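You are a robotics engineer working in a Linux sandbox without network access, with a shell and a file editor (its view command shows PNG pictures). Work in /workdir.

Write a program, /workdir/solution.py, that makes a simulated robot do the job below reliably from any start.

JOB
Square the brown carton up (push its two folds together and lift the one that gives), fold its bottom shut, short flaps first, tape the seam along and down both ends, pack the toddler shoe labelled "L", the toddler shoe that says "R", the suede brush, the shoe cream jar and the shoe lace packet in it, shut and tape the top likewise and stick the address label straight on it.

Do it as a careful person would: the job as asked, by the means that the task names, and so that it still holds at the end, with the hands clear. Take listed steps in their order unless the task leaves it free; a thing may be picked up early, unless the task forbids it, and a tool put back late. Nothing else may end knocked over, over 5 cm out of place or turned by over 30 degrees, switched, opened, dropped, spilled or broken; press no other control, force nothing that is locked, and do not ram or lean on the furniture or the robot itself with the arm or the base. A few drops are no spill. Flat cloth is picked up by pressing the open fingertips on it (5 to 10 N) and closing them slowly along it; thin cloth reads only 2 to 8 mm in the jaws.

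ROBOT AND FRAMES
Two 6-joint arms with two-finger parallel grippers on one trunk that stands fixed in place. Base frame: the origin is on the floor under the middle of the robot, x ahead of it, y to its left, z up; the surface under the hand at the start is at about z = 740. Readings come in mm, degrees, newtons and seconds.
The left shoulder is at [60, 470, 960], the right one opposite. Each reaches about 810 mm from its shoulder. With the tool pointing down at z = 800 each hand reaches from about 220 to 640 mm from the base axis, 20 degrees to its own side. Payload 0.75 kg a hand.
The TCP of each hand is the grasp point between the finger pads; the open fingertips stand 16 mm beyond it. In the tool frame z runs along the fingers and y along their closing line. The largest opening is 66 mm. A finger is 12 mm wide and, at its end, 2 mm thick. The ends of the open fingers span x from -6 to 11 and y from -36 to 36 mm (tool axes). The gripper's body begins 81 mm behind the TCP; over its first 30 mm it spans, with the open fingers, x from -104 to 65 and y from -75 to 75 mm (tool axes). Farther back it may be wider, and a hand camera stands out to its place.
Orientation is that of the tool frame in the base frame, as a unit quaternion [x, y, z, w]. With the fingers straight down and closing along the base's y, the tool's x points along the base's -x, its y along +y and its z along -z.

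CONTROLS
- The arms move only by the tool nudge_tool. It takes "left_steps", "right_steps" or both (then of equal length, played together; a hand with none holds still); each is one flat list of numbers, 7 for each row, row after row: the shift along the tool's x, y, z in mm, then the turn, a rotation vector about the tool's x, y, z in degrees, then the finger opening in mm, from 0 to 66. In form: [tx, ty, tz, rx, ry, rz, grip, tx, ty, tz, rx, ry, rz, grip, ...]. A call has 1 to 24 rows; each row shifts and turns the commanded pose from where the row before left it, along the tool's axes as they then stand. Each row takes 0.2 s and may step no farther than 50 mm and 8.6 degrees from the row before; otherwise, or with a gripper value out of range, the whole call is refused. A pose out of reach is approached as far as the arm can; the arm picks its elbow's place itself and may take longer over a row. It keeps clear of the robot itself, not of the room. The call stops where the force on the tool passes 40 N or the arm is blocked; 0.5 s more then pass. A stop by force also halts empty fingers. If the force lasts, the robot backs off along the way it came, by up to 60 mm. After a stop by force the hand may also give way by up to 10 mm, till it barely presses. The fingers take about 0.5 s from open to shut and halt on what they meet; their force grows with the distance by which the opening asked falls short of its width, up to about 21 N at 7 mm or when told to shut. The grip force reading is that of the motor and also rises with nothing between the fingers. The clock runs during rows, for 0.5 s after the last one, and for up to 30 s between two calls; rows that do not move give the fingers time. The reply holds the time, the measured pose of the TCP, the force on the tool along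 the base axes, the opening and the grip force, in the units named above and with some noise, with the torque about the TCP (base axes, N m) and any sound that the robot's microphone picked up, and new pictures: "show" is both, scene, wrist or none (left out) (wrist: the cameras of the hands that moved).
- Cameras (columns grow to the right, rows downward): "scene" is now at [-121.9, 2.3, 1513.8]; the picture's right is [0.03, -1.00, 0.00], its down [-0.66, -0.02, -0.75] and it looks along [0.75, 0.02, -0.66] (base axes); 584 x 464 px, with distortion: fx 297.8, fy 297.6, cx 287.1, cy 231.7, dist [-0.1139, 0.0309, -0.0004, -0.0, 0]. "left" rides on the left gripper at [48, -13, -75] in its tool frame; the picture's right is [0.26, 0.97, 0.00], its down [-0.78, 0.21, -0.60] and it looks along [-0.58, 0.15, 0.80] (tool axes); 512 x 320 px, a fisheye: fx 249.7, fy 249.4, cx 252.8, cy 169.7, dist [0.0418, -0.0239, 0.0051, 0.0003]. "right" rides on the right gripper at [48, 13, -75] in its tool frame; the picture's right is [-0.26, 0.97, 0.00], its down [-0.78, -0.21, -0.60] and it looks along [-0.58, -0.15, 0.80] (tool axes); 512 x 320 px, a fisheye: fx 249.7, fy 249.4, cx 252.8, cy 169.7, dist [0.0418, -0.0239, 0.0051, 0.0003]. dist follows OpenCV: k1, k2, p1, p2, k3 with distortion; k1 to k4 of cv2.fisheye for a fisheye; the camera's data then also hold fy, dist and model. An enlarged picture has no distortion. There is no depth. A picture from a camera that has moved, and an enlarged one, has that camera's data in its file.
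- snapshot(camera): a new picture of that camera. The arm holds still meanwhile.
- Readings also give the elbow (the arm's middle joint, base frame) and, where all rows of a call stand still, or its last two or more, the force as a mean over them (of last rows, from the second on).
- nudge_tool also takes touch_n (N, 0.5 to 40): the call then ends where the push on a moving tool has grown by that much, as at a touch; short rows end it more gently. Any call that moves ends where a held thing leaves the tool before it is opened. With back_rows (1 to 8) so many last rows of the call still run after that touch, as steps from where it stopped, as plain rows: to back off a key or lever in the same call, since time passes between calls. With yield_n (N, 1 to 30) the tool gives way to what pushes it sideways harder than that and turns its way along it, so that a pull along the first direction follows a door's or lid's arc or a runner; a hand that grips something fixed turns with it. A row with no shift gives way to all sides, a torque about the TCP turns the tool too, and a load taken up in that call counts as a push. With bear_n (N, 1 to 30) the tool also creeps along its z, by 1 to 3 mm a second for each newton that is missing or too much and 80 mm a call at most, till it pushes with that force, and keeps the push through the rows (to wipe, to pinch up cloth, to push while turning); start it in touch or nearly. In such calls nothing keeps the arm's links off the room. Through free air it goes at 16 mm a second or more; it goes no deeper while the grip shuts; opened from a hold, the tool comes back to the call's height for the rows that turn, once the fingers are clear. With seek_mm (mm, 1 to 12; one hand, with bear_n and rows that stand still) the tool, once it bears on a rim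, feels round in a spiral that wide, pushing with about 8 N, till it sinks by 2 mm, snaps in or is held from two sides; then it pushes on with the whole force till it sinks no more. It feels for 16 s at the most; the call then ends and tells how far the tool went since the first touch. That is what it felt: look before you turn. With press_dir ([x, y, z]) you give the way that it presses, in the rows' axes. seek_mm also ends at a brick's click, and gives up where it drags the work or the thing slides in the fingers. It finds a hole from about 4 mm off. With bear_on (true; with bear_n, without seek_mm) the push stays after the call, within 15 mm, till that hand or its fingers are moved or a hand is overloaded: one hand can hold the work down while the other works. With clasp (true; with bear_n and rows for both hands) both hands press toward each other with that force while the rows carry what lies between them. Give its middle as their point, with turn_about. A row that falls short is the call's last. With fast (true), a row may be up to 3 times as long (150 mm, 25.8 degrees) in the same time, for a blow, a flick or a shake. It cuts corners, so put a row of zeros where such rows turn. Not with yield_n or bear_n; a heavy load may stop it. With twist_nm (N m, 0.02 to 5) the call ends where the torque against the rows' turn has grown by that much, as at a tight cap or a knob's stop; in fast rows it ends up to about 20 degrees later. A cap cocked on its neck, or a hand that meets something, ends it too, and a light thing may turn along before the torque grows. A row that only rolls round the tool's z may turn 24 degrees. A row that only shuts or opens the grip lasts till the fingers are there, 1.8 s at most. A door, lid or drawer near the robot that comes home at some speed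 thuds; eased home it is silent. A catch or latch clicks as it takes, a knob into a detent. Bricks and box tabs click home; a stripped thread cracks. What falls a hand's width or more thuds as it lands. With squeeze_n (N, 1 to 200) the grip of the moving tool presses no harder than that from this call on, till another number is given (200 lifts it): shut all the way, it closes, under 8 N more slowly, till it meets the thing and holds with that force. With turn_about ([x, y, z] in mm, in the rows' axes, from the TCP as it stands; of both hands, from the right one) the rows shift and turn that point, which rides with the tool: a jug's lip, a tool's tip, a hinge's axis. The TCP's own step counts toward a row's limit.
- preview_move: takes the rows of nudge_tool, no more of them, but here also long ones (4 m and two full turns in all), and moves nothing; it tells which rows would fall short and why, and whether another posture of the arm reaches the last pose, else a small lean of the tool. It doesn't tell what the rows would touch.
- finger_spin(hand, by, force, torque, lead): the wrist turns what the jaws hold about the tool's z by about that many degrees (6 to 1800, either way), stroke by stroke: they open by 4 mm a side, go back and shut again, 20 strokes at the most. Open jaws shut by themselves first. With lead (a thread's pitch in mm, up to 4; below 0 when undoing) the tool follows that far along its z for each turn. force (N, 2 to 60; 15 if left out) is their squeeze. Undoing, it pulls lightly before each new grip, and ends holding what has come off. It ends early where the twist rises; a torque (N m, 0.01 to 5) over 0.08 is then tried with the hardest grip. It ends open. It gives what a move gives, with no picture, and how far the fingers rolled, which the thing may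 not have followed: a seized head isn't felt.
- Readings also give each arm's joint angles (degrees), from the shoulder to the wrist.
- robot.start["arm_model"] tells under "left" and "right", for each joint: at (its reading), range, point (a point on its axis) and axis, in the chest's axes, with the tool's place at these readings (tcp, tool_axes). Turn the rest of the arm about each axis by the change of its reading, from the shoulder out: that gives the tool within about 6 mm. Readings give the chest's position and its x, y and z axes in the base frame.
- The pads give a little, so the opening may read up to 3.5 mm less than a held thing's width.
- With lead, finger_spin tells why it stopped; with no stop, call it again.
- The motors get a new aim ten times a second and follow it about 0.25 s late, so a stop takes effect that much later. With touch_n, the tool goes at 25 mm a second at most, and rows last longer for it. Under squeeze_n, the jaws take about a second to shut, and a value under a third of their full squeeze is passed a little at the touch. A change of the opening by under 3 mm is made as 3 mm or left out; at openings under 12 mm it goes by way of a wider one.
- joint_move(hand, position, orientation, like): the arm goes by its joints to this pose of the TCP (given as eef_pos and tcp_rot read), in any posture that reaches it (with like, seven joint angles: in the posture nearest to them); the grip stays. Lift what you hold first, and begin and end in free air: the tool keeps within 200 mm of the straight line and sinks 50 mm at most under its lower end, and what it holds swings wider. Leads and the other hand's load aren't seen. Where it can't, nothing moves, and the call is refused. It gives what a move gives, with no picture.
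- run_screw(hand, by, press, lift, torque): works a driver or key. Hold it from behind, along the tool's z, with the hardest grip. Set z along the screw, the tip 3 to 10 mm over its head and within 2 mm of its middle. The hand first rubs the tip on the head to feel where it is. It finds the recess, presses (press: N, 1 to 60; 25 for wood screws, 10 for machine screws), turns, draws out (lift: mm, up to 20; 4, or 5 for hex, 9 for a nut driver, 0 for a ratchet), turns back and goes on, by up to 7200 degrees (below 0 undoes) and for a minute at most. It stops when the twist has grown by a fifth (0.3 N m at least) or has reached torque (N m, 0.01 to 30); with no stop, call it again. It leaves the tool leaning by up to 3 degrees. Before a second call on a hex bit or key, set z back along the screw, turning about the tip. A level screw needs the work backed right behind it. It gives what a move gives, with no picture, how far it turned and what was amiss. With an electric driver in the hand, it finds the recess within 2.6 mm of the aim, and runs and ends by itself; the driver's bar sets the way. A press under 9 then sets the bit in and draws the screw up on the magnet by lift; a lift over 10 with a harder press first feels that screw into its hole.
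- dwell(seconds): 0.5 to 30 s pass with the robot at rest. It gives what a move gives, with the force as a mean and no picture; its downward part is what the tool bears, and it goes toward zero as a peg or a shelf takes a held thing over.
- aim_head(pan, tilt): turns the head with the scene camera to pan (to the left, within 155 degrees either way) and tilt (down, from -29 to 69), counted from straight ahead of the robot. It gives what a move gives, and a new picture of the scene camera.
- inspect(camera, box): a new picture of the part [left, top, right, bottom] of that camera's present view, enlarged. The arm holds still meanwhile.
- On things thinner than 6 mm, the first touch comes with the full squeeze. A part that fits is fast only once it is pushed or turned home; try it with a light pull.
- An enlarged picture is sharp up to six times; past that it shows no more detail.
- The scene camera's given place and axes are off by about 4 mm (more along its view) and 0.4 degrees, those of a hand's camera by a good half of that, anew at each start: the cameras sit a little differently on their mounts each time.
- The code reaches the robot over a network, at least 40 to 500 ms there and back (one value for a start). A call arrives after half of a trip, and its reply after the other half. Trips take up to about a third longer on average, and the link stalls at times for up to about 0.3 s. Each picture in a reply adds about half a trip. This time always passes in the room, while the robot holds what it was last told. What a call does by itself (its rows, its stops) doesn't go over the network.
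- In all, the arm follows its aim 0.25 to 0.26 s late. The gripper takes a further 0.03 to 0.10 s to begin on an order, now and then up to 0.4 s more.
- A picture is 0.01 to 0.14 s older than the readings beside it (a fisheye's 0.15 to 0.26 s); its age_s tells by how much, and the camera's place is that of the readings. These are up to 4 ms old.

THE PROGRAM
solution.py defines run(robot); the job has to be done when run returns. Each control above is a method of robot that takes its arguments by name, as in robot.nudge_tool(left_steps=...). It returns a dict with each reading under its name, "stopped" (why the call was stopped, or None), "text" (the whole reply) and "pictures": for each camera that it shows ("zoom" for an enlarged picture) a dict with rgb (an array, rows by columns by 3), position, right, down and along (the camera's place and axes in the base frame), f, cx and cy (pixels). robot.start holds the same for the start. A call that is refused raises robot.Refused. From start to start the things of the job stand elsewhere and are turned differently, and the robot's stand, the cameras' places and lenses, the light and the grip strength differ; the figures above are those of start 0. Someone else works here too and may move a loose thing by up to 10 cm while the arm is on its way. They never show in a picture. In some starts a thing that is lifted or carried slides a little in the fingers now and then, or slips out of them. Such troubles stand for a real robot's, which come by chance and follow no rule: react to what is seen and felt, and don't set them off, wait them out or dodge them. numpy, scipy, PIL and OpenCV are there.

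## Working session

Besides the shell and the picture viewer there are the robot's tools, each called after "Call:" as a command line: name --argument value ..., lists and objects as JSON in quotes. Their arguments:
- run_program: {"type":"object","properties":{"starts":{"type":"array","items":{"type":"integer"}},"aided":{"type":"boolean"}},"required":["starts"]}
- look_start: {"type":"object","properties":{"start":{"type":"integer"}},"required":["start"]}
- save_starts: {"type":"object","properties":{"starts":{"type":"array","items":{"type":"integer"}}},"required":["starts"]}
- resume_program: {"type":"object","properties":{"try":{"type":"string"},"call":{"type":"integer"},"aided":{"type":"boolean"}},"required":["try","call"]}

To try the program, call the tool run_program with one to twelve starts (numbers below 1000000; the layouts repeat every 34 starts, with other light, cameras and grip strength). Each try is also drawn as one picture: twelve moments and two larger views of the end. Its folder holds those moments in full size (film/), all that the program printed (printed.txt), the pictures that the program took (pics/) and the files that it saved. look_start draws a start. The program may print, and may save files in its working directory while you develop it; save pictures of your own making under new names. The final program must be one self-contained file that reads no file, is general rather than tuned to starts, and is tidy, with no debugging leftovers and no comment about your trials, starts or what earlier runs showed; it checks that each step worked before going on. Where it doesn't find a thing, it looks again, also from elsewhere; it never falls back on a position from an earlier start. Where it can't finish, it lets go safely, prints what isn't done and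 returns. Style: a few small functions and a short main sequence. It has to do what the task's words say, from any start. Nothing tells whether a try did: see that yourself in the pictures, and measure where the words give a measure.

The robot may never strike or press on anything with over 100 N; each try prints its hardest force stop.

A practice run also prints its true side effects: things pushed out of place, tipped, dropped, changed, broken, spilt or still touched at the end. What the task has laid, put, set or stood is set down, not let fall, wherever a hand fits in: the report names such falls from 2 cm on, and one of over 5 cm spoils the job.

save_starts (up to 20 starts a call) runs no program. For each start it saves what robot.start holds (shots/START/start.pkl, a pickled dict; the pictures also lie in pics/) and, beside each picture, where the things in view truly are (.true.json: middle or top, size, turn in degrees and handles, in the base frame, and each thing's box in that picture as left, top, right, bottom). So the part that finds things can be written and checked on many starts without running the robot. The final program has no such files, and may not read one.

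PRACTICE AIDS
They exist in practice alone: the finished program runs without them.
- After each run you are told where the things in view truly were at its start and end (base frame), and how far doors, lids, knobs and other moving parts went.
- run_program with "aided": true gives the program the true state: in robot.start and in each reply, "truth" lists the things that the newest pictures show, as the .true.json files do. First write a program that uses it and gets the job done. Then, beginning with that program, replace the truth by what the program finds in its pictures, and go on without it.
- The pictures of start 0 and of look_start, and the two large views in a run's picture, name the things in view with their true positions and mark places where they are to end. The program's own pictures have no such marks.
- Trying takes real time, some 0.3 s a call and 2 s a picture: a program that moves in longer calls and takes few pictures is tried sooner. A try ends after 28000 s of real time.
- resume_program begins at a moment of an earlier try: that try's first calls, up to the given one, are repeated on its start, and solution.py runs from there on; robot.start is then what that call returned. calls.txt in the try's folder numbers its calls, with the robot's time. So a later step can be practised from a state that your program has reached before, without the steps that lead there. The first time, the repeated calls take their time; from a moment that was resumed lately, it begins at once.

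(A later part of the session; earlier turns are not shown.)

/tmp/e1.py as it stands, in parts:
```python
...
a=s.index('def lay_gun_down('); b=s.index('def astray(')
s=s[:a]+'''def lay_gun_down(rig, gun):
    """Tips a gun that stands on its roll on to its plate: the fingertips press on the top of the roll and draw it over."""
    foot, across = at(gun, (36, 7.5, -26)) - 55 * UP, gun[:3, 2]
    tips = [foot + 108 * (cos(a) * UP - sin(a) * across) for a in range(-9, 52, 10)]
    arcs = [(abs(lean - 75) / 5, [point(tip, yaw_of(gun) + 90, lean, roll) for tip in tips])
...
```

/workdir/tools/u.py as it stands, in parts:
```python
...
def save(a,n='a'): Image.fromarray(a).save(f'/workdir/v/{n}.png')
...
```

```bash
cd /workdir; sed -n 186,226p runs/139_start6807/calls.txt | tr '\n' ';'; echo; ls runs/139_start6807/film; python3 - <<'E'
from PIL import Image
d='runs/139_start6807/pics/'
ims=[Image.open(d+n+'.png').convert('RGB').resize((512,384)) for n in ('175_zoom','189_right','195_right','204_right','222_zoom','226_zoom')]
o=Image.new('RGB',(1536,768))
for i,m in enumerate(ims): o.paste(m,(i%3*512,i//3*384))
o.save('v/a.png')
E
cat src/i_pack.py | sed -n 1,175p
```

```text
186 346.2 s inspect;187 350.7 s joint_move;188 352.6 s joint_move;189 354.4 s joint_move;190 354.4 s inspect;191 358.1 s nudge_tool;192 359.1 s nudge_tool;193 360.1 s nudge_tool;194 362.2 s nudge_tool;195 364.1 s nudge_tool;196 365.7 s nudge_tool;197 367.3 s nudge_tool;198 370.5 s nudge_tool;199 370.6 s inspect;200 373.6 s joint_move;201 375.2 s joint_move;202 375.3 s inspect;203 378.4 s nudge_tool;204 379.4 s nudge_tool;205 380.4 s nudge_tool;206 383.8 s nudge_tool;207 389.2 s nudge_tool;208 391.4 s nudge_tool;209 393.8 s nudge_tool;210 393.8 s inspect;211 398.6 s joint_move;212 401.0 s joint_move;213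 402.6 s nudge_tool;214 403.7 s nudge_tool;215 405.3 s nudge_tool;216 406.3 s nudge_tool;217 408.9 s joint_move;218 409.0 s inspect;219 410.0 s inspect;220 413.0 s joint_move;221 413.8 s nudge_tool;222 415.5 s joint_move;223 416.2 s nudge_tool;224 417.9 s joint_move;225 418.7 s nudge_tool;226 421.6 s joint_move;
00_0s.png
01_22s.png
02_46s.png
03_87s.png
04_112s.png
05_144s.png
06_183s.png
07_234s.png
08_291s.png
09_405s.png
10_500s.png
11_596s.png


# ---------------------------------------------------------------- packing

GOODS = {'shoe': (130, 56, 44), 'brush': (95, 34, 28), 'packet': (75, 40, 22), 'jar': (52, 52, 38)}


def thing_box(kind, place):
    length, width, height = GOODS[kind]
    return box(place, (-length / 2, -width / 2, 0), (length / 2, width / 2, height))


def grasp(kind, lean=0):
    """The hand on a thing, leaning back along its length by that much more than it will in the carton."""
    tip, el = {'shoe': ((-22, 0, 16), 76), 'jar': ((0, 0, 7), 90)}.get(kind, ((19, 0, 7), 90))
    return point(tip, 0, el - lean)


def nearing(kind, place, lean):
    """The hand's way to a thing, from where its camera sees it well."""
    hand = place @ grasp(kind, lean)
    return [peering(1, raised(place, 20)[:3, 3], 165, hand), raised(hand, 45), hand]


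def plan_grasp(rig, name):
    """The best way to take the thing: (merit, its pose as the hand takes it, lean)."""
    kind, place = kind_of(name), rig.places[name]
    cost = lambda lean: 0.3 * abs(lean) + 0.1 * lean * (kind != 'shoe')
    merit = lambda way: min(ease(rig, 'left', nearing(kind, *way), 66, least=-6), 14) - cost(way[1])
    turns = range(0, 360, 20) if kind == 'jar' else (0, 180)
    with rig.without(name):
        way = max(((place @ turn(UP, a), lean) for a in turns for lean in range(-15, 16, 5)), key=merit)
        return merit(way), *way


def slot(kind, packed):
    """The shoes lie side by side at the far end; the small things fill the near end from its sides to its middle."""
    kinds = list(map(kind_of, packed))
    if kind == 'shoe':
        return 36 - 72 * kinds.count('shoe'), -46
    widths = [GOODS[k][1] for k in kinds + [kind] if k != 'shoe']
    across = (widths[-1] / 2 - 72, 72 - widths[-1] / 2, (widths[0] - widths[min(1, len(widths) - 1)]) / 2)[len(widths) - 1]
    return across, 49 if kind == 'jar' else 67


def lowering(work, kind, t, s, lean, inside=0):
    """The hand's way down into the carton, where it leans by inside; it tilts to keep its body in the middle of the opening."""
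    tilt, deep = -0.47 * t, s - 6 * (kind == 'shoe')
    rim = GOODS[kind][1] / 2 * abs(sin(tilt)) + GOODS[kind][0] / 2.5 * abs(sin(lean - inside))
    keys = [(0.3 * t, 0.3 * s, 165, 0.3 * tilt, 10 if kind == 'shoe' else 20), (0.93 * t, s, 48 + rim, tilt, inside / 2),
            (t, deep, rim - 27, tilt, inside), (t, deep, rim - 47, tilt, inside)]
    return [work @ move_by(*key[:3]) @ turn(LEFT, key[3]) @ turn(UP, -90) @ grasp(kind, key[4]) for key in keys]


def plan_lowering(work, kind, packed, lean):
    """The way that sets a thing down as level as the arm's reach allows; at the near end, the hand has no room to lean back."""
    forward = min(lean, 0) * (kind != 'shoe')
    ways = (lowering(work, kind, *slot(kind, packed), lean, forward * share) for share in (1, 0.5, 0))
    return max(ways, key=lambda way: min(room(1, way), 9))


def pick(rig, name, place, lean):
    """Takes the thing as it lies at a last close look, and gives the hand's pose there."""
    kind = kind_of(name)
    rig.go('left', densely(nearing(kind, place, lean)), grip=66)
    seen = look_closely(rig, 'left', name)
    turned_by = wrap(yaw_of(seen) - yaw_of(place), 180) * (kind != 'jar')
    expect(abs(turned_by) < 20, f'the {kind} has been turned')
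    hand = spot(*seen[:2, 3], yaw_of(place) + turned_by) @ grasp(kind, lean)
    rig.move(left=raised(hand, 55))
    rig.settle('left')
    rig.move(left=hand, speed=80)
    rig.settle('left')
    expect(holds(rig.jaws('left', 0), kind), f'the {kind} is not in the fingers')
    note(rig, name)
    rig.left.cargo = at(inv(grasp(kind, lean)), corners([thing_box(kind, pose())], 40))
    return hand


def holds(width, kind):
    return GOODS[kind][1] * 0.55 < width < GOODS[kind][1] + 6


def set_down(rig, kind, way):
    """Follows the way with a thing in the fingers, lets it go and comes back; a hand that catches on an edge tries beside it."""
    rig.move(left=way[1], speed=100)
    rig.settle('left')
    for aside in (pose(), move_by(y=7), move_by(y=-7), move_by(-7)):
        rig.move(left=[t @ aside for t in way[1:3]], speed=100)
        if gap(rig.left.tcp, rig.left.aim) < 14:
            rig.settle('left')
            break
    rig.move(left=way[3], speed=40, rest=1)
    expect(holds(rig.left.width, kind), f'the {kind} has slipped out of the fingers')
    rig.jaws('left', min(rig.left.width + 12, 66))
    rig.left.unload()
    rig.move(left=way[1::-1], speed=120)


def carrying_one(rig, kind):
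    return rig.left.grip == 0 and holds(rig.left.width, kind)


def over_carton(rig):
    return (abs(at(inv(rig.carton.frame), rig.left.tcp[:3, 3])[:2]) < (75, 110)).all()


def put_back(rig, kind, hand, way):
    if carrying_one(rig, kind):
        rig.move(left=[rig.left.aim] + [t for t in way[1::-1] if over_carton(rig) and t[2, 3] > rig.left.aim[2, 3]], speed=90)
        rig.go('left', [raised(hand, 90), hand])
        set_down(rig, kind, [raised(hand, h) for h in (90, 55, 20, 0)])


def drawings(kind, place):
    """Ways to draw a thing nearer, pinched at its near end or raked from behind: (cost, (opening, hand, end))."""
    length, width, height = GOODS[kind]
    home = bearing(place[:3, 3] - shoulder(1))
    along = home + wrap(yaw_of(place) - home, 180) * (kind != 'jar')
    for el, skew, pull in product(range(36, 67, 5), range(-42, 29, 14), (60, 100)):
        cost, way = (100 - pull) / 14 + abs(skew) / 14, turn(UP, home + skew)[:3, 0] * -pull
        hand = spot(*place[:2, 3], along) @ point((37 - length / 2, 0, 8), np.clip(skew, -14, 14), el)
        yield cost, (66, hand, shifted(hand, way))
        c, s = abs(cos(along - home - skew)), abs(sin(along - home - skew)) + 1e-9
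        behind = min(length / 2 * c + width / 2 * s, (width / 2 + 28 * c) / s) + 9 + 13 * cos(el) / sin(el)
        tip = at(spot(*place[:2, 3], home + skew), (behind, 0, height - 13))
        yield cost + 1, (44, point(tip, home + skew, el), point(tip + way, home + skew, el + pull / 5))


def drawing_path(hand, end):
    return densely([raised(hand, 60), hand, end, raised(end, 60)], 2)


def plan_drawing(rig, name):
    """The best way to draw the thing to where the hand can take it from above: (merit, opening, hand, end)."""
    kind, place = kind_of(name), rig.places[name]

    def eases(way):
        opening, hand, end = way
        there = shifted(place, (end - hand)[:3, 3] * (1, 1, 0))
        yield ease(rig, 'left', drawing_path(hand, end), opening, least=-6)
        yield clear_of_things(rig, corners([thing_box(kind, there)], 20)) + 5
        yield max(0, distance(there[None, :3, 3], rig.blocks['carton']) - 30) / 4

    with rig.without(name):
        way = best_place(list(drawings(kind, place)), eases)
        return min(eases(way)), *way


def draw_in(rig, name):
    kind, _ = kind_of(name), look_at(rig, 'left', name)
    merit, opening, hand, end = plan_drawing(rig, name)
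    expect(merit > -3, f'the {kind} is out of reach')
    rig.go('left', drawing_path(hand, end), grip=opening)
    rig.move(left=raised(hand, 50), speed=60)
    rig.settle('left')
    rig.move(left=hand, speed=50)
    rig.settle('left')
    note(rig, name)
    expect(opening < 66 or holds(rig.jaws('left', 0), kind), f'the {kind} is not in the fingers')
    rig.move(left=end, speed=50, rest=1)
    rig.jaws('left', opening)
    rig.move(left=[shifted(end, (hand - end)[:3, 3] * 0.06 + 12 * UP), raised(end, 90)], speed=90)


# ---------------------------------------------------------------- the address label

LABEL_HIGH = 75


def label_corner(az):
    """Where the label's free end is pinched; fingers that come from the side keep farther from the feeder's edge."""
    return vec(np.interp(az, (45, 90), (-38, -47)), -17, 0)
```

View /workdir/v/a.png

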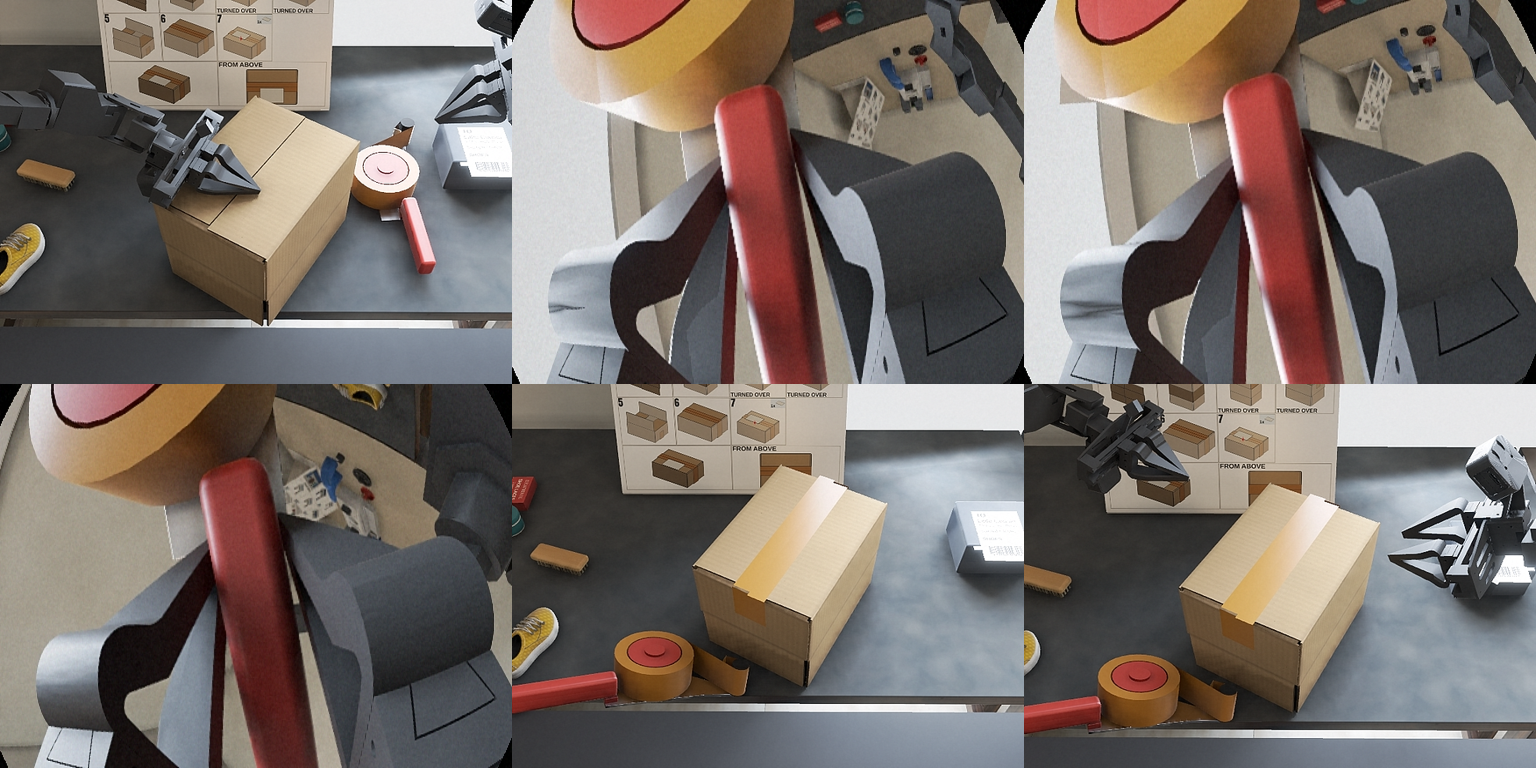

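```bash
cd /workdir; sed -n 150,186p runs/139_start6807/calls.txt | tr '\n' ';'; cat dev/hook.py | head -80; cat dev/until.py dev/n6.py
```

```text
150 277.9 s nudge_tool;151 278.9 s nudge_tool;152 279.9 s nudge_tool;153 281.5 s nudge_tool;154 285.7 s nudge_tool;155 291.0 s nudge_tool;156 291.8 s nudge_tool;157 294.3 s nudge_tool;158 295.3 s nudge_tool;159 296.3 s nudge_tool;160 299.2 s nudge_tool;161 301.8 s nudge_tool;162 302.5 s nudge_tool;163 304.4 s nudge_tool;164 308.6 s nudge_tool;165 310.4 s nudge_tool;166 312.0 s nudge_tool;167 316.2 s nudge_tool;168 320.0 s nudge_tool;169 322.8 s nudge_tool;170 323.6 s nudge_tool;171 326.2 s nudge_tool;172 327.7 s nudge_tool;173 329.0 s nudge_tool;174 330.3 s nudge_tool;175 331.7 s nudge_tool;176 333.1 s nudge_tool;177 334.0 s nudge_tool;178 336.1 s joint_move;179 337.1 s nudge_tool;180 338.5 s nudge_tool;181 339.9 s nudge_tool;182 341.3 s nudge_tool;183 342.3 s nudge_tool;184 344.2 s joint_move;185 346.1 s joint_move;186 346.2 s inspect;

# ================================================================ DEV HOOK
import pickle, time, traceback, sys
np.set_printoptions(precision=1, suppress=True, linewidth=220)
T0 = time.time()
SHOW = False


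def log(*a):
    with open('log.txt', 'a') as f:
        f.write(' '.join(map(str, a)) + '\n')


class Spy:
    def __init__(s, robot, calls):
        s.robot, s.start, s.Refused, s.calls, s.trace, s.last, s.seen = robot, robot.start, robot.Refused, calls, [], robot.start, robot.start.get('truth', [])

    def __getattr__(s, name):
        def f(**kw):
            if SHOW and name == 'nudge_tool' and 'show' not in kw: kw['show'] = 'scene'
            try:
                r = getattr(s.robot, name)(**kw)
            except s.Refused as e:
                log('   REFUSED', name, e); raise
            s.calls += 1; s.reply = r; G.heard = getattr(G, 'heard', '') + str(r.get('heard') or '')
            if 'left_eef_pos' in r: s.last = r
            if r.get('truth'): s.seen = r['truth']
            fr = [x.name for x in traceback.extract_stack()[:-1] if x.name not in ('call', '<module>', 'run', 'dev_run', '<lambda>')][-4:]
            s.trace.append(dict(n=s.calls, name=name, at=fr, kw=kw if name == 'inspect' or name == 'snapshot' else None, aim={h: a.aim for h, a in G.arms.items()}, q={h: a.q for h, a in G.arms.items()},
                                r={k: v for k, v in r.items() if k not in ('pictures',)}, pics={c: {k: v for k, v in p.items() if k != 'rgb'} for c, p in (r.get('pictures') or {}).items()}))
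            if r.get('stopped'): log(f'   #{s.calls} STOP', fr, r['stopped'][:150])
            return r
        return f


def truth(word, exact=False):
    return [t for t in G.robot.seen if (word == t['name'] if exact else word in t['name'])]


def say(hand, tag=''):
    a = G.arms[hand]; t = a.tcp
    log(f'  #{G.robot.calls} {tag} {hand[0]}', np.round(t[:3, 3]).astype(int), 'off', t[:3, 3] - a.aim[:3, 3], 'dq', a.joints - a.q, 'w', a.width, 'q', np.round(a.joints).astype(int))


def flaps_log(tag=''):
    def one(t):
        n = t['name'][13:].replace(' flap', '').replace('back', 'K').replace('front', 'F').replace('left', 'L').replace('right', 'R').replace(' bottom', 'b').replace(' top', 't').replace(' wall', 'w')
        return f"{n}={t['now']:.0f}" if 'now' in t else f"{n}{[int(x) for x in t.get('centre', t.get('top'))]} y{t['yaw']:.0f} t{t.get('tilt')}"
    log('     T', tag, ' '.join(sorted(one(t) for t in truth('carton') if not (abs(t.get('now', 9)) < 1 and 'top' in t['name']))))


STATES = {}


def mark(name):
    G.call('dwell', seconds=0.5) if 'left_eef_pos' not in getattr(G.robot, 'reply', G.robot.start) else 0
    def plain(o):
        if type(o).__name__ in CLASSES: return ('__obj__', type(o).__name__, plain(o.__dict__))
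        if isinstance(o, dict): return {k: plain(v) for k, v in o.items() if k not in ('robot', 'left', 'right') or isinstance(v, Arm) and 'blocks' not in o}
        if isinstance(o, list): return [plain(v) for v in o]
        if isinstance(o, np.ndarray) and o.size > 20000: return ('__zeros__', o.shape)
        return o
    STATES[name] = (G.robot.calls, pickle.dumps(plain(G.__dict__)))
    pickle.dump(STATES, open('states.pkl', 'wb'))
    log('==', name, 'call', G.robot.calls, 't', G.robot.last['time_s'], 'real %d cpu %d' % (time.time() - T0, time.process_time()))


CLASSES = ('Arm', 'View', 'Carton', 'Flat')


def revive(o):
    if isinstance(o, tuple) and o and isinstance(o[0], str) and o[0] == '__obj__':
        x = object.__new__(globals()[o[1]]); x.__dict__.update(revive(o[2])); return x
    if isinstance(o, tuple) and o and isinstance(o[0], str) and o[0] == '__zeros__': return np.zeros(o[1], np.uint8)
    return {k: revive(v) for k, v in o.items()} if isinstance(o, dict) else o


real_run = globals().get('run')

UNTIL = 'home'
UNTIL = 'tape1'
def roll_down(rig, work, f=roll_down):
    global SHOW
    SHOW = True
    try: f(rig, work)
    finally: SHOW = False
def tape_on(rig, f=tape_on): f(rig); return True
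```

```bash
cd /workdir; python3 tools/mk.py u.py,n6.py; cat src/e_things.py; sed -n 1,98p src/f_track.py; grep -n "def or_else" -A12 src/*.py
```

```text
# ---------------------------------------------------------------- finding the loose things

def prism(outline, *heights):
    return np.array([(x, y, z) for x, y in outline for z in heights], float)


def circle(x, y, r):
    return [(x + r * cos(a), y + r * sin(a)) for a in range(0, 360, 15)]


def oblong(length, width, x=0, y=0):
    return list(product((x - length / 2, x + length / 2), (y - width / 2, y + width / 2)))


SOLE = [(x, s * y) for x, y in ((-63, 3), (-59, 11), (-49, 18), (-34, 21), (24, 26), (44, 23), (59, 16), (64, 3))
        for s in (1, -1)]
UPPER_OF_SHOE = [(x, s * y, z) for x, y, z in ((-67, 5, 42), (-62, 13, 37), (-36, 20, 34), (9, 15, 45), (39, 23, 27), (61, 7, 28))
                 for s in (1, -1)]
SHAPES = {'shoe': [np.vstack([prism(SOLE, 1, 12), UPPER_OF_SHOE])],
          'brush': [np.vstack([prism(oblong(94, 33), 14, 27), prism(oblong(86, 26), 4)])],
          'jar': [prism(circle(0, 0, 26), 1, 38)],
          'packet': [prism(oblong(75, 40), 0, 22)],
          'gun': [prism(circle(37, 9, 55), 5, 52), prism(oblong(125, 19, -89.5, -17), 12, 45)],
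          'label': [prism(oblong(114, 76), 75)]}


def stands_out(view, near):
    """How much each pixel differs from the grey table round that place: 0 for the table or a shadow, 1 for a thing."""
    rgb = cv2.GaussianBlur(view.rgb, (0, 0), 0.6).astype(np.float32) + 8
    round_it = view.project(np.c_[near[:2] + shell((-130, -130, 0), (130, 130, 0), 12)[:, :2], np.full(1058, TABLE)])
    samples = np.array([view.sample(rgb[..., c], round_it) for c in range(3)]).T
    samples = samples[np.isfinite(samples[:, 0])]
    if len(samples) < 20:
        return np.zeros(rgb.shape[:2], np.float32)
    vivid = np.ptp(samples, axis=1) / samples.max(1) + samples.max(1) / 400
    ratio = rgb / np.median(samples[vivid <= np.percentile(vivid, 40)], axis=0).astype(np.float32)
    return np.tanh(1.6 * np.ptp(ratio, axis=2) + 0.7 * np.clip(ratio.mean(2) - 1.5, 0, None))


def silhouette(view, points, step=7):
    """Points along the outline that this convex body shows, with the way out and the way along at each."""
    eye, middle = view.pose[:3, 3], points.mean(0)
    rays = at(inv(pose(eye, Rotation.align_vectors([middle - eye], [UP])[0].as_matrix())), points)
    hull = points[cv2.convexHull((1000 * rays[:, :2] / rays[:, 2:]).astype(np.float32), returnPoints=False)[:, 0]]
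    rows = [(a + (b - a) * s, (b - a) / size(b - a)) for a, b in zip(hull, np.roll(hull, -1, 0))
            for n in [1 + int(size(b - a) / step)] for s in (np.arange(n) + 0.5) / n]
    on, along = np.array(rows).transpose(1, 0, 2)
    return on, (on + 0.05 * (on - middle), on + along)


def fit_outlines(view, parts, placed, z, reaches, step=7):
    """The pose placed(z) that lays the parts' outlines, (body, image), on the images' edges, and the share that fits."""
    scale = view.f[0] / gap(view.pose, placed(z))
    for reach in reaches:
        outlines = [silhouette(view, at(placed(z), body), step) for body, _ in parts]
        edges = [find_edges(view, image, on, outer, reach, 0.18) for (_, image), (on, outer) in zip(parts, outlines)]
        own = [at(inv(placed(z)), on) for on, _ in outlines]
        residual = lambda z: np.concatenate([misfit(view, at(placed(z), p), e) for p, e in zip(own, edges)])
        z = improve(residual, z, scale * reach / 2.5, rounds=2)
    seen = sum(np.isfinite(view.sample(parts[0][1], view.project(on))).sum() for on, _ in outlines)
    return placed(z), (np.abs(residual(z)) < 2.5 * scale).sum() / max(seen, 0.6 * sum(map(len, own)))


def fit_shape(view, image, shape, guess):
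    placed = lambda z: guess @ move_by(*z[:2] * 25) @ turn(UP, z[2] * 15)
    return fit_outlines(view, [(body, image) for body in shape], placed, np.zeros(3), (12, 7, 4, 3))


def likeness(view, kind, near):
    """How much each pixel looks like a part of that kind of thing, and an image whose edges are its outline."""
    if kind == 'label':
        white = cv2.GaussianBlur(view.rgb.min(2).astype(np.float32) / 255, (0, 0), 0.6)
        scale = view.f[0] / size(near - view.pose[:3, 3])
        plain = cv2.morphologyEx(white, cv2.MORPH_CLOSE, np.ones((1 + 2 * int(4 * scale),) * 2))
        whitest = np.clip(1 - (cv2.dilate(plain, np.ones((1 + 2 * int(22 * scale),) * 2)) - plain) / 0.07, 0, 1)
        ink = np.tanh(cv2.GaussianBlur(plain - white, (0, 0), 4 * scale) / 0.04)
        return whitest * np.clip(2 * plain, 0, 1) + ink * np.clip(3 * plain - 1, 0, 1) / 2, 5 * plain
    apart = stands_out(view, near)
    red, teal = view.colour((-30, 17), 0.25, 0.1), view.colour((120, 220), 0.2, 0.1)
    if kind == 'gun':
        return np.maximum(view.colour((-30, 45), 0.25, 0.2), 0.6 * apart), apart + view.rgb[..., 0] / 255
    return {'jar': teal, 'packet': red}.get(kind, apart * (1 - red) * (1 - teal)), apart


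def hollowness(view, shoe):
    """How much darker a shoe is in its opening than round its middle."""
    def red(low, high):
        return np.nanmedian(np.r_[128, view.sample(view.rgb[..., 0] + 5.0, view.project(at(shoe, shell(low, high, 4))))])

    return max(0, 1 - red((-42, -5, 37), (-10, 5, 38)) / red((8, -14, 30), (44, 14, 31)))


def find(view, kind, window):
    """What looks like things of that kind in the window, as (sureness, pose), the surest first."""
    like, edges = likeness(view, kind, vec(np.mean(window[:2]), np.mean(window[2:]), TABLE))
    yaws = {'jar': [0], 'gun': range(-60, 49, 6), 'label': range(-45, 46, 5), 'shoe': range(0, 360, 12)}
    found = []
    for fill, guess in likely_places(view, like, SHAPES[kind], window, yaws.get(kind, range(0, 180, 12)))[:5]:
        fits = [fit_shape(view, edges, SHAPES[kind], guess @ turn(UP, a)) for a in ((0, 180) if kind == 'shoe' else (0,))]
        place, share = max(fits, key=lambda f: hollowness(view, f[0]))
        found.append((fill * share * (2 * hollowness(view, place) ** 2 if kind == 'shoe' else 1), place))
    found.sort(key=lambda f: -f[0])
    return [f for n, f in enumerate(found) if all(gap(f[1], other) > 45 for _, other in found[:n])]


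def find_placard(view):
    """The foot of the leaflet that stands at the back of the table."""
    foot = [prism([(0, -215), (0, 215), (130, 250), (130, -250)], 0)]
    return likely_places(view, stands_out(view, vec(500, 380, TABLE)), foot, (560, 860, -200, 260), range(-20, 21, 2), 5)[0][1]


# ---------------------------------------------------------------- keeping track of what is where

WANTED = {'left': ('shoe', 'other shoe', 'brush', 'jar', 'packet'), 'right': ('gun', 'label')}
AREAS = {'left': (250, 850, 0, 650), 'right': (280, 720, -650, -80)}
LOOKOUTS = (470, 470), (560, 250), (680, 420), (340, 300), (620, 100)
SURE = {'shoe': 0.25, 'brush': 0.38, 'packet': 0.25, 'jar': 0.3, 'gun': 0.13, 'label': 0.35}


def kind_of(name):
    return name.split()[-1]


def note(rig, name, place=None):
    """Keeps where a thing lies; without a place, forgets it."""
    rig.places.pop(name, None), rig.blocks.pop(name, None)
    if place is not None:
        rig.places[name] = place
        rig.blocks[name] = (gun_boxes(raised(place, GUN_HIGH)) if name == 'gun' else
                            [box(place, (-57, -52, 0), (90, 52, 78))] if name == 'label' else [thing_box(kind_of(name), place)])


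def on_table(rig, view):
    """The view without what is in the carton or drawn on the leaflet."""
    view.hide(corners(rig.carton.boxes()))
    view.hide(at(rig.leaflet, shell((10, -205, 10), (60, 205, 290), 999)))
    return view


def sightings(rig, view, kind, window, strictness=1):
    """The poses of things of that kind on the table."""
    return [place for sure, place in find(on_table(rig, view), kind, window) if sure > SURE[kind] * strictness]


def take_stock(rig, view, names, window):
    """Notes each thing seen under the name of the nearest one known."""
    for kind in dict.fromkeys(map(kind_of, names)):
        free = [name for name in names if kind_of(name) == kind]
        for place in sightings(rig, view, kind, window)[:len(free)]:
            name = min(free, key=lambda name: gap(rig.places[name], place) if name in rig.places else 40)
            free.remove(name)
            note(rig, name, place)


def viewpoint(side, target, far):
    """A pose with room to spare from which the hand's camera sees the target."""
    views = (looking(side, target, far, 0, el, roll) for el in (70, 55, 40) for roll in (140, 90, 0))
    return max(views, key=lambda t: min(room(side, [t]), 12))


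def look_round(rig, hand):
    """Looks for the things on that side with the scene camera, and for those still missing with the hand's camera."""
    side, window = SIDE[hand], AREAS[hand]
    names = [name for name in WANTED[hand] if name not in rig.packed]
    missing = lambda: [name for name in names if name not in rig.places]
    take_stock(rig, rig.zoom(vec(np.mean(window[:2]), np.mean(window[2:]), TABLE + 30), 300), names, window)
    for x, y in LOOKOUTS:
        if missing():
            with suppress(Trouble):
                rig.go(hand, [viewpoint(side, vec(x, y * side, TABLE), 340)])
                take_stock(rig, rig.snap(hand), names, window)
    expect(not missing(), f'not to be found: {", ".join(missing())}')


def look_closely(rig, hand, name):
    """The pose of a thing as the hand's camera sees it, which has to be about where it was."""
    was = rig.places[name]
    x, y = was[:2, 3]
    seen = sightings(rig, rig.snap(hand), kind_of(name), (x - 120, x + 120, y - 120, y + 120), 0.65)
    place = min(seen, key=lambda t: gap(t, was), default=None)
    note(rig, name, place)
    expect(place is not None and gap(place, was) < 35, f'the {name} is not where it was')
    return place


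def look_at(rig, hand, name):
    """Takes the hand's camera to a thing, after looking round for it if need be, and gives its pose."""
    if name not in rig.places:
        look_round(rig, hand)
    middle = at(rig.places[name], np.vstack(SHAPES[kind_of(name)]).mean(0))
    rig.go(hand, [viewpoint(SIDE[hand], middle, 250 if name == 'gun' else 200)], grip=66)
    return look_closely(rig, hand, name)


def note_carton(rig, carton):
    rig.carton, rig.blocks['carton'] = carton, carton.solid()
    return carton


def carton_view(rig, carton):
    """The scene camera's view of the carton without the other things, some of which are of its colour."""
    view = rig.zoom(carton.frame[:3, 3], 270)
    for name in rig.places:
        view.hide(corners(rig.blocks[name]))
    return view


src/a_kin.py:30:def or_else(undo):
src/a_kin.py-31-    """Undoes a step that meets trouble, as far as that can be done."""
src/a_kin.py-32-    try:
src/a_kin.py-33-        yield
src/a_kin.py-34-    except Trouble:
src/a_kin.py-35-        for _ in range(3):
src/a_kin.py-36-            with suppress(Trouble):
src/a_kin.py-37-                undo()
src/a_kin.py-38-                break
src/a_kin.py-39-        raise
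src/a_kin.py-40-
src/a_kin.py-41-
src/a_kin.py-42-# ---------------------------------------------------------------- geometry
```

Call:
run_program --starts '[6807]' --aided true

```text
start 6807: the program ran to its end; ended at 141 s after 88 calls; force stops 0; side effects: none; picture: runs/140_start6807/film.png
truly, at the start (base frame, mm): toddler shoe middle [371.0, 485.0, 762.0], turned 0.0 degrees; brown carton inside top [396.0, 200.0, 828.0], turned -90.0 degrees; toddler shoe middle [330.0, 391.0, 762.0], turned -23.0 degrees; suede brush middle [506.0, 379.0, 754.0], turned -109.0 degrees; shoe cream jar middle [595.0, 498.0, 759.0], turned -172.0 degrees; shoe lace packet middle [680.0, 501.0, 751.0], turned -179.0 degrees; address label middle [511.0, -350.0, 815.0], turned -90.0 degrees; brown carton back bottom flap middle [347.0, 30.0, 752.0], turned to 0.0 degrees (shut 90.0, open 0.0); brown carton back wall middle [441.0, 30.0, 752.0], turned to 178.0 degrees (shut 90.0, open 0.0); brown carton back top flap middle [535.0, 30.0, 752.0], turned to 0.0 degrees (shut 90.0, open 0.0); brown carton front bottom flap middle [347.0, 200.0, 742.0], turned to 0.0 degrees (shut 90.0, open 0.0); red tape gun middle [455.0, -198.0, 769.0], turned 5.0 degrees; brown carton left bottom flap middle [351.0, 235.0, 749.0], turned to 0.0 degrees (shut 90.0, open 0.0); brown carton left wall middle [441.0, 235.0, 749.0], turned to 2.0 degrees (shut 90.0, open 0.0); brown carton front top flap middle [535.0, 200.0, 742.0], turned to 0.0 degrees (shut 90.0, open 0.0); brown carton left top flap middle [531.0, 235.0, 749.0], turned to 0.0 degrees (shut 90.0, open 0.0)
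truly, at the end (base frame, mm): brown carton middle [463.0, 221.0, 742.0], turned -87.0 degrees; toddler shoe middle [371.0, 485.0, 762.0], turned 0.0 degrees; brown carton inside top [419.0, 218.0, 828.0], turned -87.0 degrees; toddler shoe middle [330.0, 392.0, 762.0], turned -22.0 degrees; suede brush middle [512.0, 408.0, 754.0], turned -108.0 degrees; shoe cream jar middle [595.0, 498.0, 759.0], turned -172.0 degrees; shoe lace packet middle [680.0, 501.0, 751.0], turned -179.0 degrees; address label middle [511.0, -350.0, 815.0], turned -90.0 degrees; brown carton left bottom flap middle [370.0, 279.0, 807.0], turned to 0.1 degrees (shut 90.0, open 0.0); brown carton left wall middle [460.0, 284.0, 807.0], turned to 46.9 degrees (shut 90.0, open 0.0); label feeder middle [537.0, -350.0, 777.0], turned -90.0 degrees; brown carton left top flap middle [549.0, 289.0, 807.0], turned to 0.0 degrees (shut 90.0, open 0.0); brown carton front bottom flap middle [370.0, 216.0, 742.0], turned to 0.6 degrees (shut 90.0, open 0.0); brown carton back bottom flap middle [376.0, 100.0, 870.0], turned to 0.0 degrees (shut 90.0, open 0.0)
truly, parts that move: brown carton back bottom flap turns from 90 (shut) to 0 (open) degrees: 0 at the start, 0 to 0 on the way, 0 at the end; brown carton back wall turns from 90 (shut) to 0 (open) degrees: 178 at the start, 74.9 to 178 on the way, 133.1 at the end; brown carton back top flap turns from 90 (shut) to 0 (open) degrees: 0 at the start, 0 to 0 on the way, 0 at the end; brown carton front bottom flap turns from 90 (shut) to 0 (open) degrees: 0 at the start, 0 to 0.6 on the way, 0.6 at the end; brown carton left bottom flap turns from 90 (shut) to 0 (open) degrees: 0 at the start, 0 to 0.1 on the way, 0.1 at the end; brown carton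 left wall turns from 90 (shut) to 0 (open) degrees: 2 at the start, 2 to 105.1 on the way, 46.9 at the end; brown carton front top flap turns from 90 (shut) to 0 (open) degrees: 0 at the start, 0 to 0 on the way, 0 at the end; brown carton left top flap turns from 90 (shut) to 0 (open) degrees: 0 at the start, 0 to 0 on the way, 0 at the end
```

```bash
cd /workdir; cut -c1-190 runs/140*/log.txt | tail -25
```

```text
   n ['look_closely'] gun (452 -196 6) moved 1 err [-2.   2.1  0.8]
== room call 42 t 59.9 real 57 cpu 4
   f ['lift_fold', 'unmoved'] a 0.87 (440 201 0) moved 0 err [-0.3  1.2 -0.1]
  !f ['lift_fold', 'opened'] a 0.96 (441 209 -1) moved 1 err [-1.7 73.6 -0.5] [0 0 0 0] sh -62.2
     T square Kb=0 Kw=86 Lb=0 Lw=94 Rb=-0 Rw=94 [443, 209, 752] y-89 t5 inside[398, 201, 838] y-89 tNone
== square call 57 t 92.9 real 85 cpu 8
  !f ['true_up', 'look_at_carton'] a 0.61 (455 221 1) moved 25 err [13.1 15.4  0.1] [0 0 0 0] sh -2.3
  !f ['true_up', 'look_at_carton'] a 0.59 (461 227 0) moved 8 err [19.3 21.8 -1.1] [0 0 0 0] sh -2.5
  !f ['true_up', 'look_at_carton'] a 0.61 (458 239 0) moved 12 err [17.3 37.8 -1.4] [0 0 0 0] sh -5.3
  !! Trouble while trying to start one short flap: a place is out of reach of the right arm
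  !f ['_run_code', 'look_at_carton'] a 0.62 (458 239 0) moved 0 err [16.8 39.  -1. ] [0 0 0 0] sh -5.1
  !f ['true_up', 'look_at_carton'] a 0.62 (458 239 0) moved 0 err [16.7 39.  -1. ] [0 0 0 0] sh -5.1
  !! Trouble while trying to start one short flap: a place is out of reach of the right arm
  !f ['_run_code', 'look_at_carton'] a 0.61 (457 239 0) moved 0 err [17.3 38.6 -0.9] [0 0 0 0] sh -4.9
  !f ['true_up', 'look_at_carton'] a 0.60 (457 239 0) moved 0 err [17.1 39.1 -1. ] [0 0 0 0] sh -5.0
  !f ['true_up', 'look_at_carton'] a 0.60 (457 255 -1) moved 15 err [17.5 56.8 -1.7] [0 0 0 0] sh -5.8
  !! Trouble while trying to start one short flap: a place is out of reach of the right arm
  !f ['_run_code', 'look_at_carton'] a 0.59 (456 255 -1) moved 0 err [16.8 57.3 -1.8] [0 0 0 0] sh -5.8
  !f ['true_up', 'look_at_carton'] a 0.59 (456 256 -1) moved 0 err [17.4 57.7 -1.7] [0 0 0 0] sh -5.9
  !! Trouble while trying to start one short flap: a place is out of reach of the right arm
  !f ['_run_code', 'look_at_carton'] a 0.60 (456 256 -1) moved 0 err [17.  59.  -1.5] [0 0 0 0] sh -6.0
  !f ['true_up', 'look_at_carton'] a 0.59 (455 256 -1) moved 0 err [16.8 58.9 -1.8] [0 0 0 0] sh -5.9
  !! Trouble while trying to start one short flap: a place is out of reach of the right arm
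GAVE UP near
== end call 88 t 141.3 real 153 cpu 32
```

```bash
cd /workdir; head -12 runs/140*/log.txt | cut -c1-200; python3 tools/tv.py 140 6807 44 64 | cut -c1-260; sed -n 1,135p src/g_fold.py
```

```text
  !f ['_run_code', 'survey'] a 0.92 (443 196 0) moved 94 err 
   f ['survey', 'look_at_carton'] a 0.88 (443 195 0) moved 0 err [ 2.1 -4.3 -0.3]
   f ['survey', 'unmoved'] a 0.88 (440 201 0) moved 0 err [-0.3  1.2 -0.1]
   n ['take_stock'] shoe (374 485 -1) new err [ 3.8  0.2 -1.4]
   n ['take_stock'] other shoe (331 392 -22) new err [0.4 1.8 1.4]
   n ['take_stock'] brush (509 382 69) new err [-4.   2.1 -1.7]
   n ['take_stock'] jar (599 501 3) new err [-4.5 -2.9 -0. ]
   n ['take_stock'] packet (683 503 1) new err [-4.  -2.4 -0.3]
   n ['take_stock'] gun (454 -196 5) new err 
   n ['take_stock'] label (508 -349 0) new err [-2.1  0.6 -0.3]
== survey call 40 t 56.5 real 53 cpu 4
   n ['look_closely'] gun (452 -196 6) moved 1 err [-2.   2.1  0.8]
44 joint _up/lift_fold/go/swing |l [430 337 834] off [2 1 0] F [-5 1 2] q3 113 q5 48 |r [429 -81 853] off [1 -1 -1] F [-8 -7 0] q3 77 q5 58   
45 inspe carton_view/dev_f/zoom Lw=2 [441, 200, 742] y-90 t0  
46 nudge pt/square_up/lift_fold |l [430 337 769] off [0 -1 -1] F [1 1 4] q3 114 q5 40 |r [429 -81 778] off [-3 -1 0] F [2 2 4] q3 80 q5 48   
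47 nudge re_up/lift_fold/settle   
48 nudge re_up/lift_fold/settle   
49 nudge pt/square_up/lift_fold |l [430 337 751] off [-1 0 3] F [-11 5 16] q3 114 q5 38 |r [429 -81 760] off [1 4 4] F [-4 -1 6] q3 79 q5 47   
50 nudge pt/square_up/lift_fold |l [430 337 755] off [-1 0 0] F [0 0 -2] q3 114 q5 39   
51 nudge up/lift_fold/meet_fold |r [429 -46 773] off [2 1 2] F [-8 -9 1] q3 71 q5 51   
52 nudge up/lift_fold/meet_fold |r [429 -46 772] off [4 -5 0] F [-9 -13 4] q3 71 q5 51   
53 nudge pt/square_up/lift_fold |l [429 332 756] off [2 7 1] F [4 6 -5] q3 114 q5 38 |r [423 -27 854] off [6 -8 -4] F [7 1 -1] q3 81 q5 41   
54 inspe carton_view/dev_f/zoom Lw=28 [443, 211, 743] y-90 t0  
55 nudge pt/square_up/lift_fold |l [430 342 782] off [-1 0 -1] F [0 0 1] q3 115 q5 52 |r [420 108 930] off [6 -2 13] F [-6 -14 4] q3 41 q5 55   
56 nudge pt/square_up/lift_fold |r [417 99 897] off [8 4 44] F [5 8 28] q3 43 q5 53   
57 nudge pt/square_up/lift_fold |l [430 413 901] off [1 1 -2] F [0 0 -4] q3 111 q5 70   
58 inspe carton_view/dev_f/zoom Lw=94 [443, 209, 752] y-89 t5  
59 nudge art_near_short/true_up |r [417 106 897] off [8 3 44] F [-6 -12 16] q3 40 q5 55   
60 inspe carton_view/dev_f/zoom Lw=96 [442, 209, 752] y-89 t5  
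61 nudge art_near_short/true_up |r [417 114 897] off [8 3 45] F [-6 -12 17] q3 35 q5 57   
62 inspe carton_view/dev_f/zoom Lw=98 [442, 209, 752] y-89 t5  
63 nudge attempt/withdraw |l [431 445 966] off [0 0 -3] F [0 -1 -5] q3 105 q5 80   
64 nudge attempt/withdraw |l [431 445 1016] off [-1 0 -2] F [1 -1 -5] q3 99 q5 87   


# ---------------------------------------------------------------- squaring the carton and standing it up

FOLD_HIGH = 8.5


def both(poses):
    return {hand: poses(side) for hand, side in SIDE.items()}


def on_flat(flat, side, h):
    tip = at(flat, (0, 180 * side - 85, 11 + h))
    return point(tip, bearing(tip - shoulder(side)), 80)


def slide_flat(rig, flat, goal):
    """Draws the flat carton over the table under two fingertips."""
    way = densely([flat, goal], 2 + int(gap(flat, goal) / 30))
    for hand, side in SIDE.items():
        rig.go(hand, [on_flat(flat, side, 70)] + [on_flat(f, side, 0) for f in way], grip=0)
    unmoved(rig)
    rig.move(**both(lambda s: on_flat(flat, s, 15)))
    rig.settle(*SIDE)
    pressed = {hand: [arm.pushing(on_flat(f, arm.side, 0), -5 * UP) for f in way] for hand, arm in rig.arms.items()}
    rig.move(speed=45, rest=1, **pressed)
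    rig.move(**both(lambda s: on_flat(goal, s, 90)))


def at_left_fold(flat, a, out=0):
    """The left fingertips against the fold, and then up the wall and leaning back as it is raised by a."""
    share = np.interp(a, (44, 84), (0, 1))
    return flat @ point((-10, 121 + out - 30 * share * cos(a) + 2 * share, 30 * share), -90, 66 - 18 * share, -90)


def at_right_fold(flat, a, out=0):
    """The open right hand with its lower fingertip on the fold, the wall raised by a."""
    tip = (-10, -118 - 170 * cos(a) - 5.5 * sin(a) - out, max(168 * sin(a) - 4, FOLD_HIGH))
    return flat @ point(tip, 90 - 40 * sin(a), 74 - 19 * sin(a), 90 - 40 * sin(a)) @ move_by(y=30)


def on_tube(flat, h=0):
    return flat @ point((0, 20, 177 + h), -60, 64)


def opened(rig, flat, a):
    """Whether the tube is seen to stand open by a; if it has not given, the flat carton is lifted as a whole."""
    tube = Carton(flat, move_by(0, -85 * cos(a), 3.5 + 85 * sin(a)) @ turn(LEFT, -90), flaps(), flaps())
    tube.shear = a - 90
    seen = tube.find(carton_view(rig, tube), 24)
    return seen.agreement > 0.62 and seen.shear > tube.shear - 10


def meet_fold(rig, flat, high):
    """Pushes the right fingertip against the fold, with a better aim each time till it is that high; gives the aim.

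    A fingertip that is not held back has gone over the fold, and has to come lower."""
    aim = high
    for _ in range(6):
        rig.move(right=[raised(at_right_fold(flat, 0, out), aim) for out in (24, 18, -7)], speed=25, rest=1)
        _, beyond, height = (rig.right.tcp - at_right_fold(flat, 0, -7))[:3, 3] @ flat[:3, :3]
        if beyond > -2.2:
            aim, high = aim - 1.3, high - 1.3
        elif abs(height - high) > 0.8:
            aim -= np.clip(0.8 * (height - high), -1.5, 1.5)
        else:
            break
    return aim


def lift_fold(rig, flat, higher):
    """Pushes the two folds together and lifts the right one; the right hand ends on the corner, pressing the tube down.

    The fold only gives if the fingertip meets it between its two layers, so both hands first feel for the table."""
    left, right, inward, flat = rig.left, rig.right, flat[:3, 1], flat @ move_by(y=9)
    angles = [0, 4, 8, 12, 16] + list(range(24, 89, 8)) + [90]
    landing = lambda h: {'left': raised(at_left_fold(flat, 0), h), 'right': raised(at_right_fold(flat, 0, 28), h - FOLD_HIGH)}
    rig.go('left', [landing(80)['left']] + [at_left_fold(flat, a) for a in angles], grip=0)
    rig.go('right', [landing(90)['right']] + [at_right_fold(flat, a) for a in angles], grip=60)
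    unmoved(rig)
    rig.move(**landing(15))
    rig.settle(*SIDE)
    rig.move(speed=35, rest=1, **landing(-3))
    low, high = (np.clip((arm.tcp - arm.aim)[2, 3] - 3.2, -2.5, 2.5) for arm in (left, right))
    rig.move(speed=25, left=landing(low)['left'])
    high = meet_fold(rig, flat, high + higher)
    squeeze = inward * np.interp(angles, (10, 24, 48), (20, 7, 1.5))[:, None]
    stop = [left.pushing(raised(at_left_fold(flat, a), low), -f) for a, f in zip(angles, squeeze)]
    arc = [right.pushing(raised(at_right_fold(flat, a), high * cos(a)), f) for a, f in zip(angles, squeeze)]
    rig.move(left=stop[:7], right=arc[:7], speed=30)
    if not opened(rig, flat, angles[6]):
        rig.move(left=[stop[5], at_left_fold(flat, 0, 3)], right=[arc[5], at_right_fold(flat, 8), at_right_fold(flat, 0, 15)],
                 speed=50)
        raise Trouble('the folds do not give')
    rig.move(left=stop[7:], right=arc[7:], speed=70)
    corner = raised(at_right_fold(flat, 90), -8)
    rig.move(right=[corner, right.pushing(corner, -12 * UP, (0, 30, 16))], speed=30, rest=1)
    rig.move(left=[at_left_fold(flat, 90, 20), raised(at_left_fold(flat, 90, 70), 120)])


def take_over(rig, flat):
    """The left hand presses the tube down and frees the right one."""
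    rig.go('left', [on_tube(flat, 70), on_tube(flat)], grip=0)
    rig.move(left=on_tube(flat, 14))
    rig.settle('left')
    rig.move(left=rig.left.pushing(on_tube(flat), -16 * UP), speed=30, rest=1)
    rig.move(right=[raised(at_right_fold(flat, 90, 12), 10), raised(at_right_fold(flat, 90, 110), 40)], speed=80)


def lying_short(flat, side):
    """The way of a fingertip that folds a short bottom flap of the lying tube."""
    def finger(a):
        tip = on_flap(90 * side, a, np.interp(a, (30, 105), (66, 60)), side * np.interp(a, (15, 85), (-10, 25)), 6)
        az, el = -side * np.interp(a, (0, 105), (80, 56)), np.interp(a, (15, 85), (28, 17))
        return flat @ point(at(LYING, tip), az, el, -30 * side)
    return [shifted(finger(-15), flat[:3, 1] * 40 * side + UP * 50)] + [finger(a) for a in range(-15, 106, 10)]


def fold_lying(rig, flat, hand):
    way = lying_short(flat, SIDE[hand])
    rig.go(hand, way, grip=0)
    rig.move(**{hand: way[1]})
    rig.settle(hand)
    rig.move(speed=55, rest=8, **{hand: way[2:]})
    rig.move(**{hand: [way[8], way[4], way[2], shifted(way[2], flat[:3, 1] * 60 * SIDE[hand] + UP * 140)]})


def on_long_flap(el=65):
    return point((86.75, -20, 95), -90, el)


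def raising(flat, goal):
    """The carton's poses from lying to standing on its top flaps, a little over the goal."""
    way = []
    for s in np.linspace(0, 1, 13):
```

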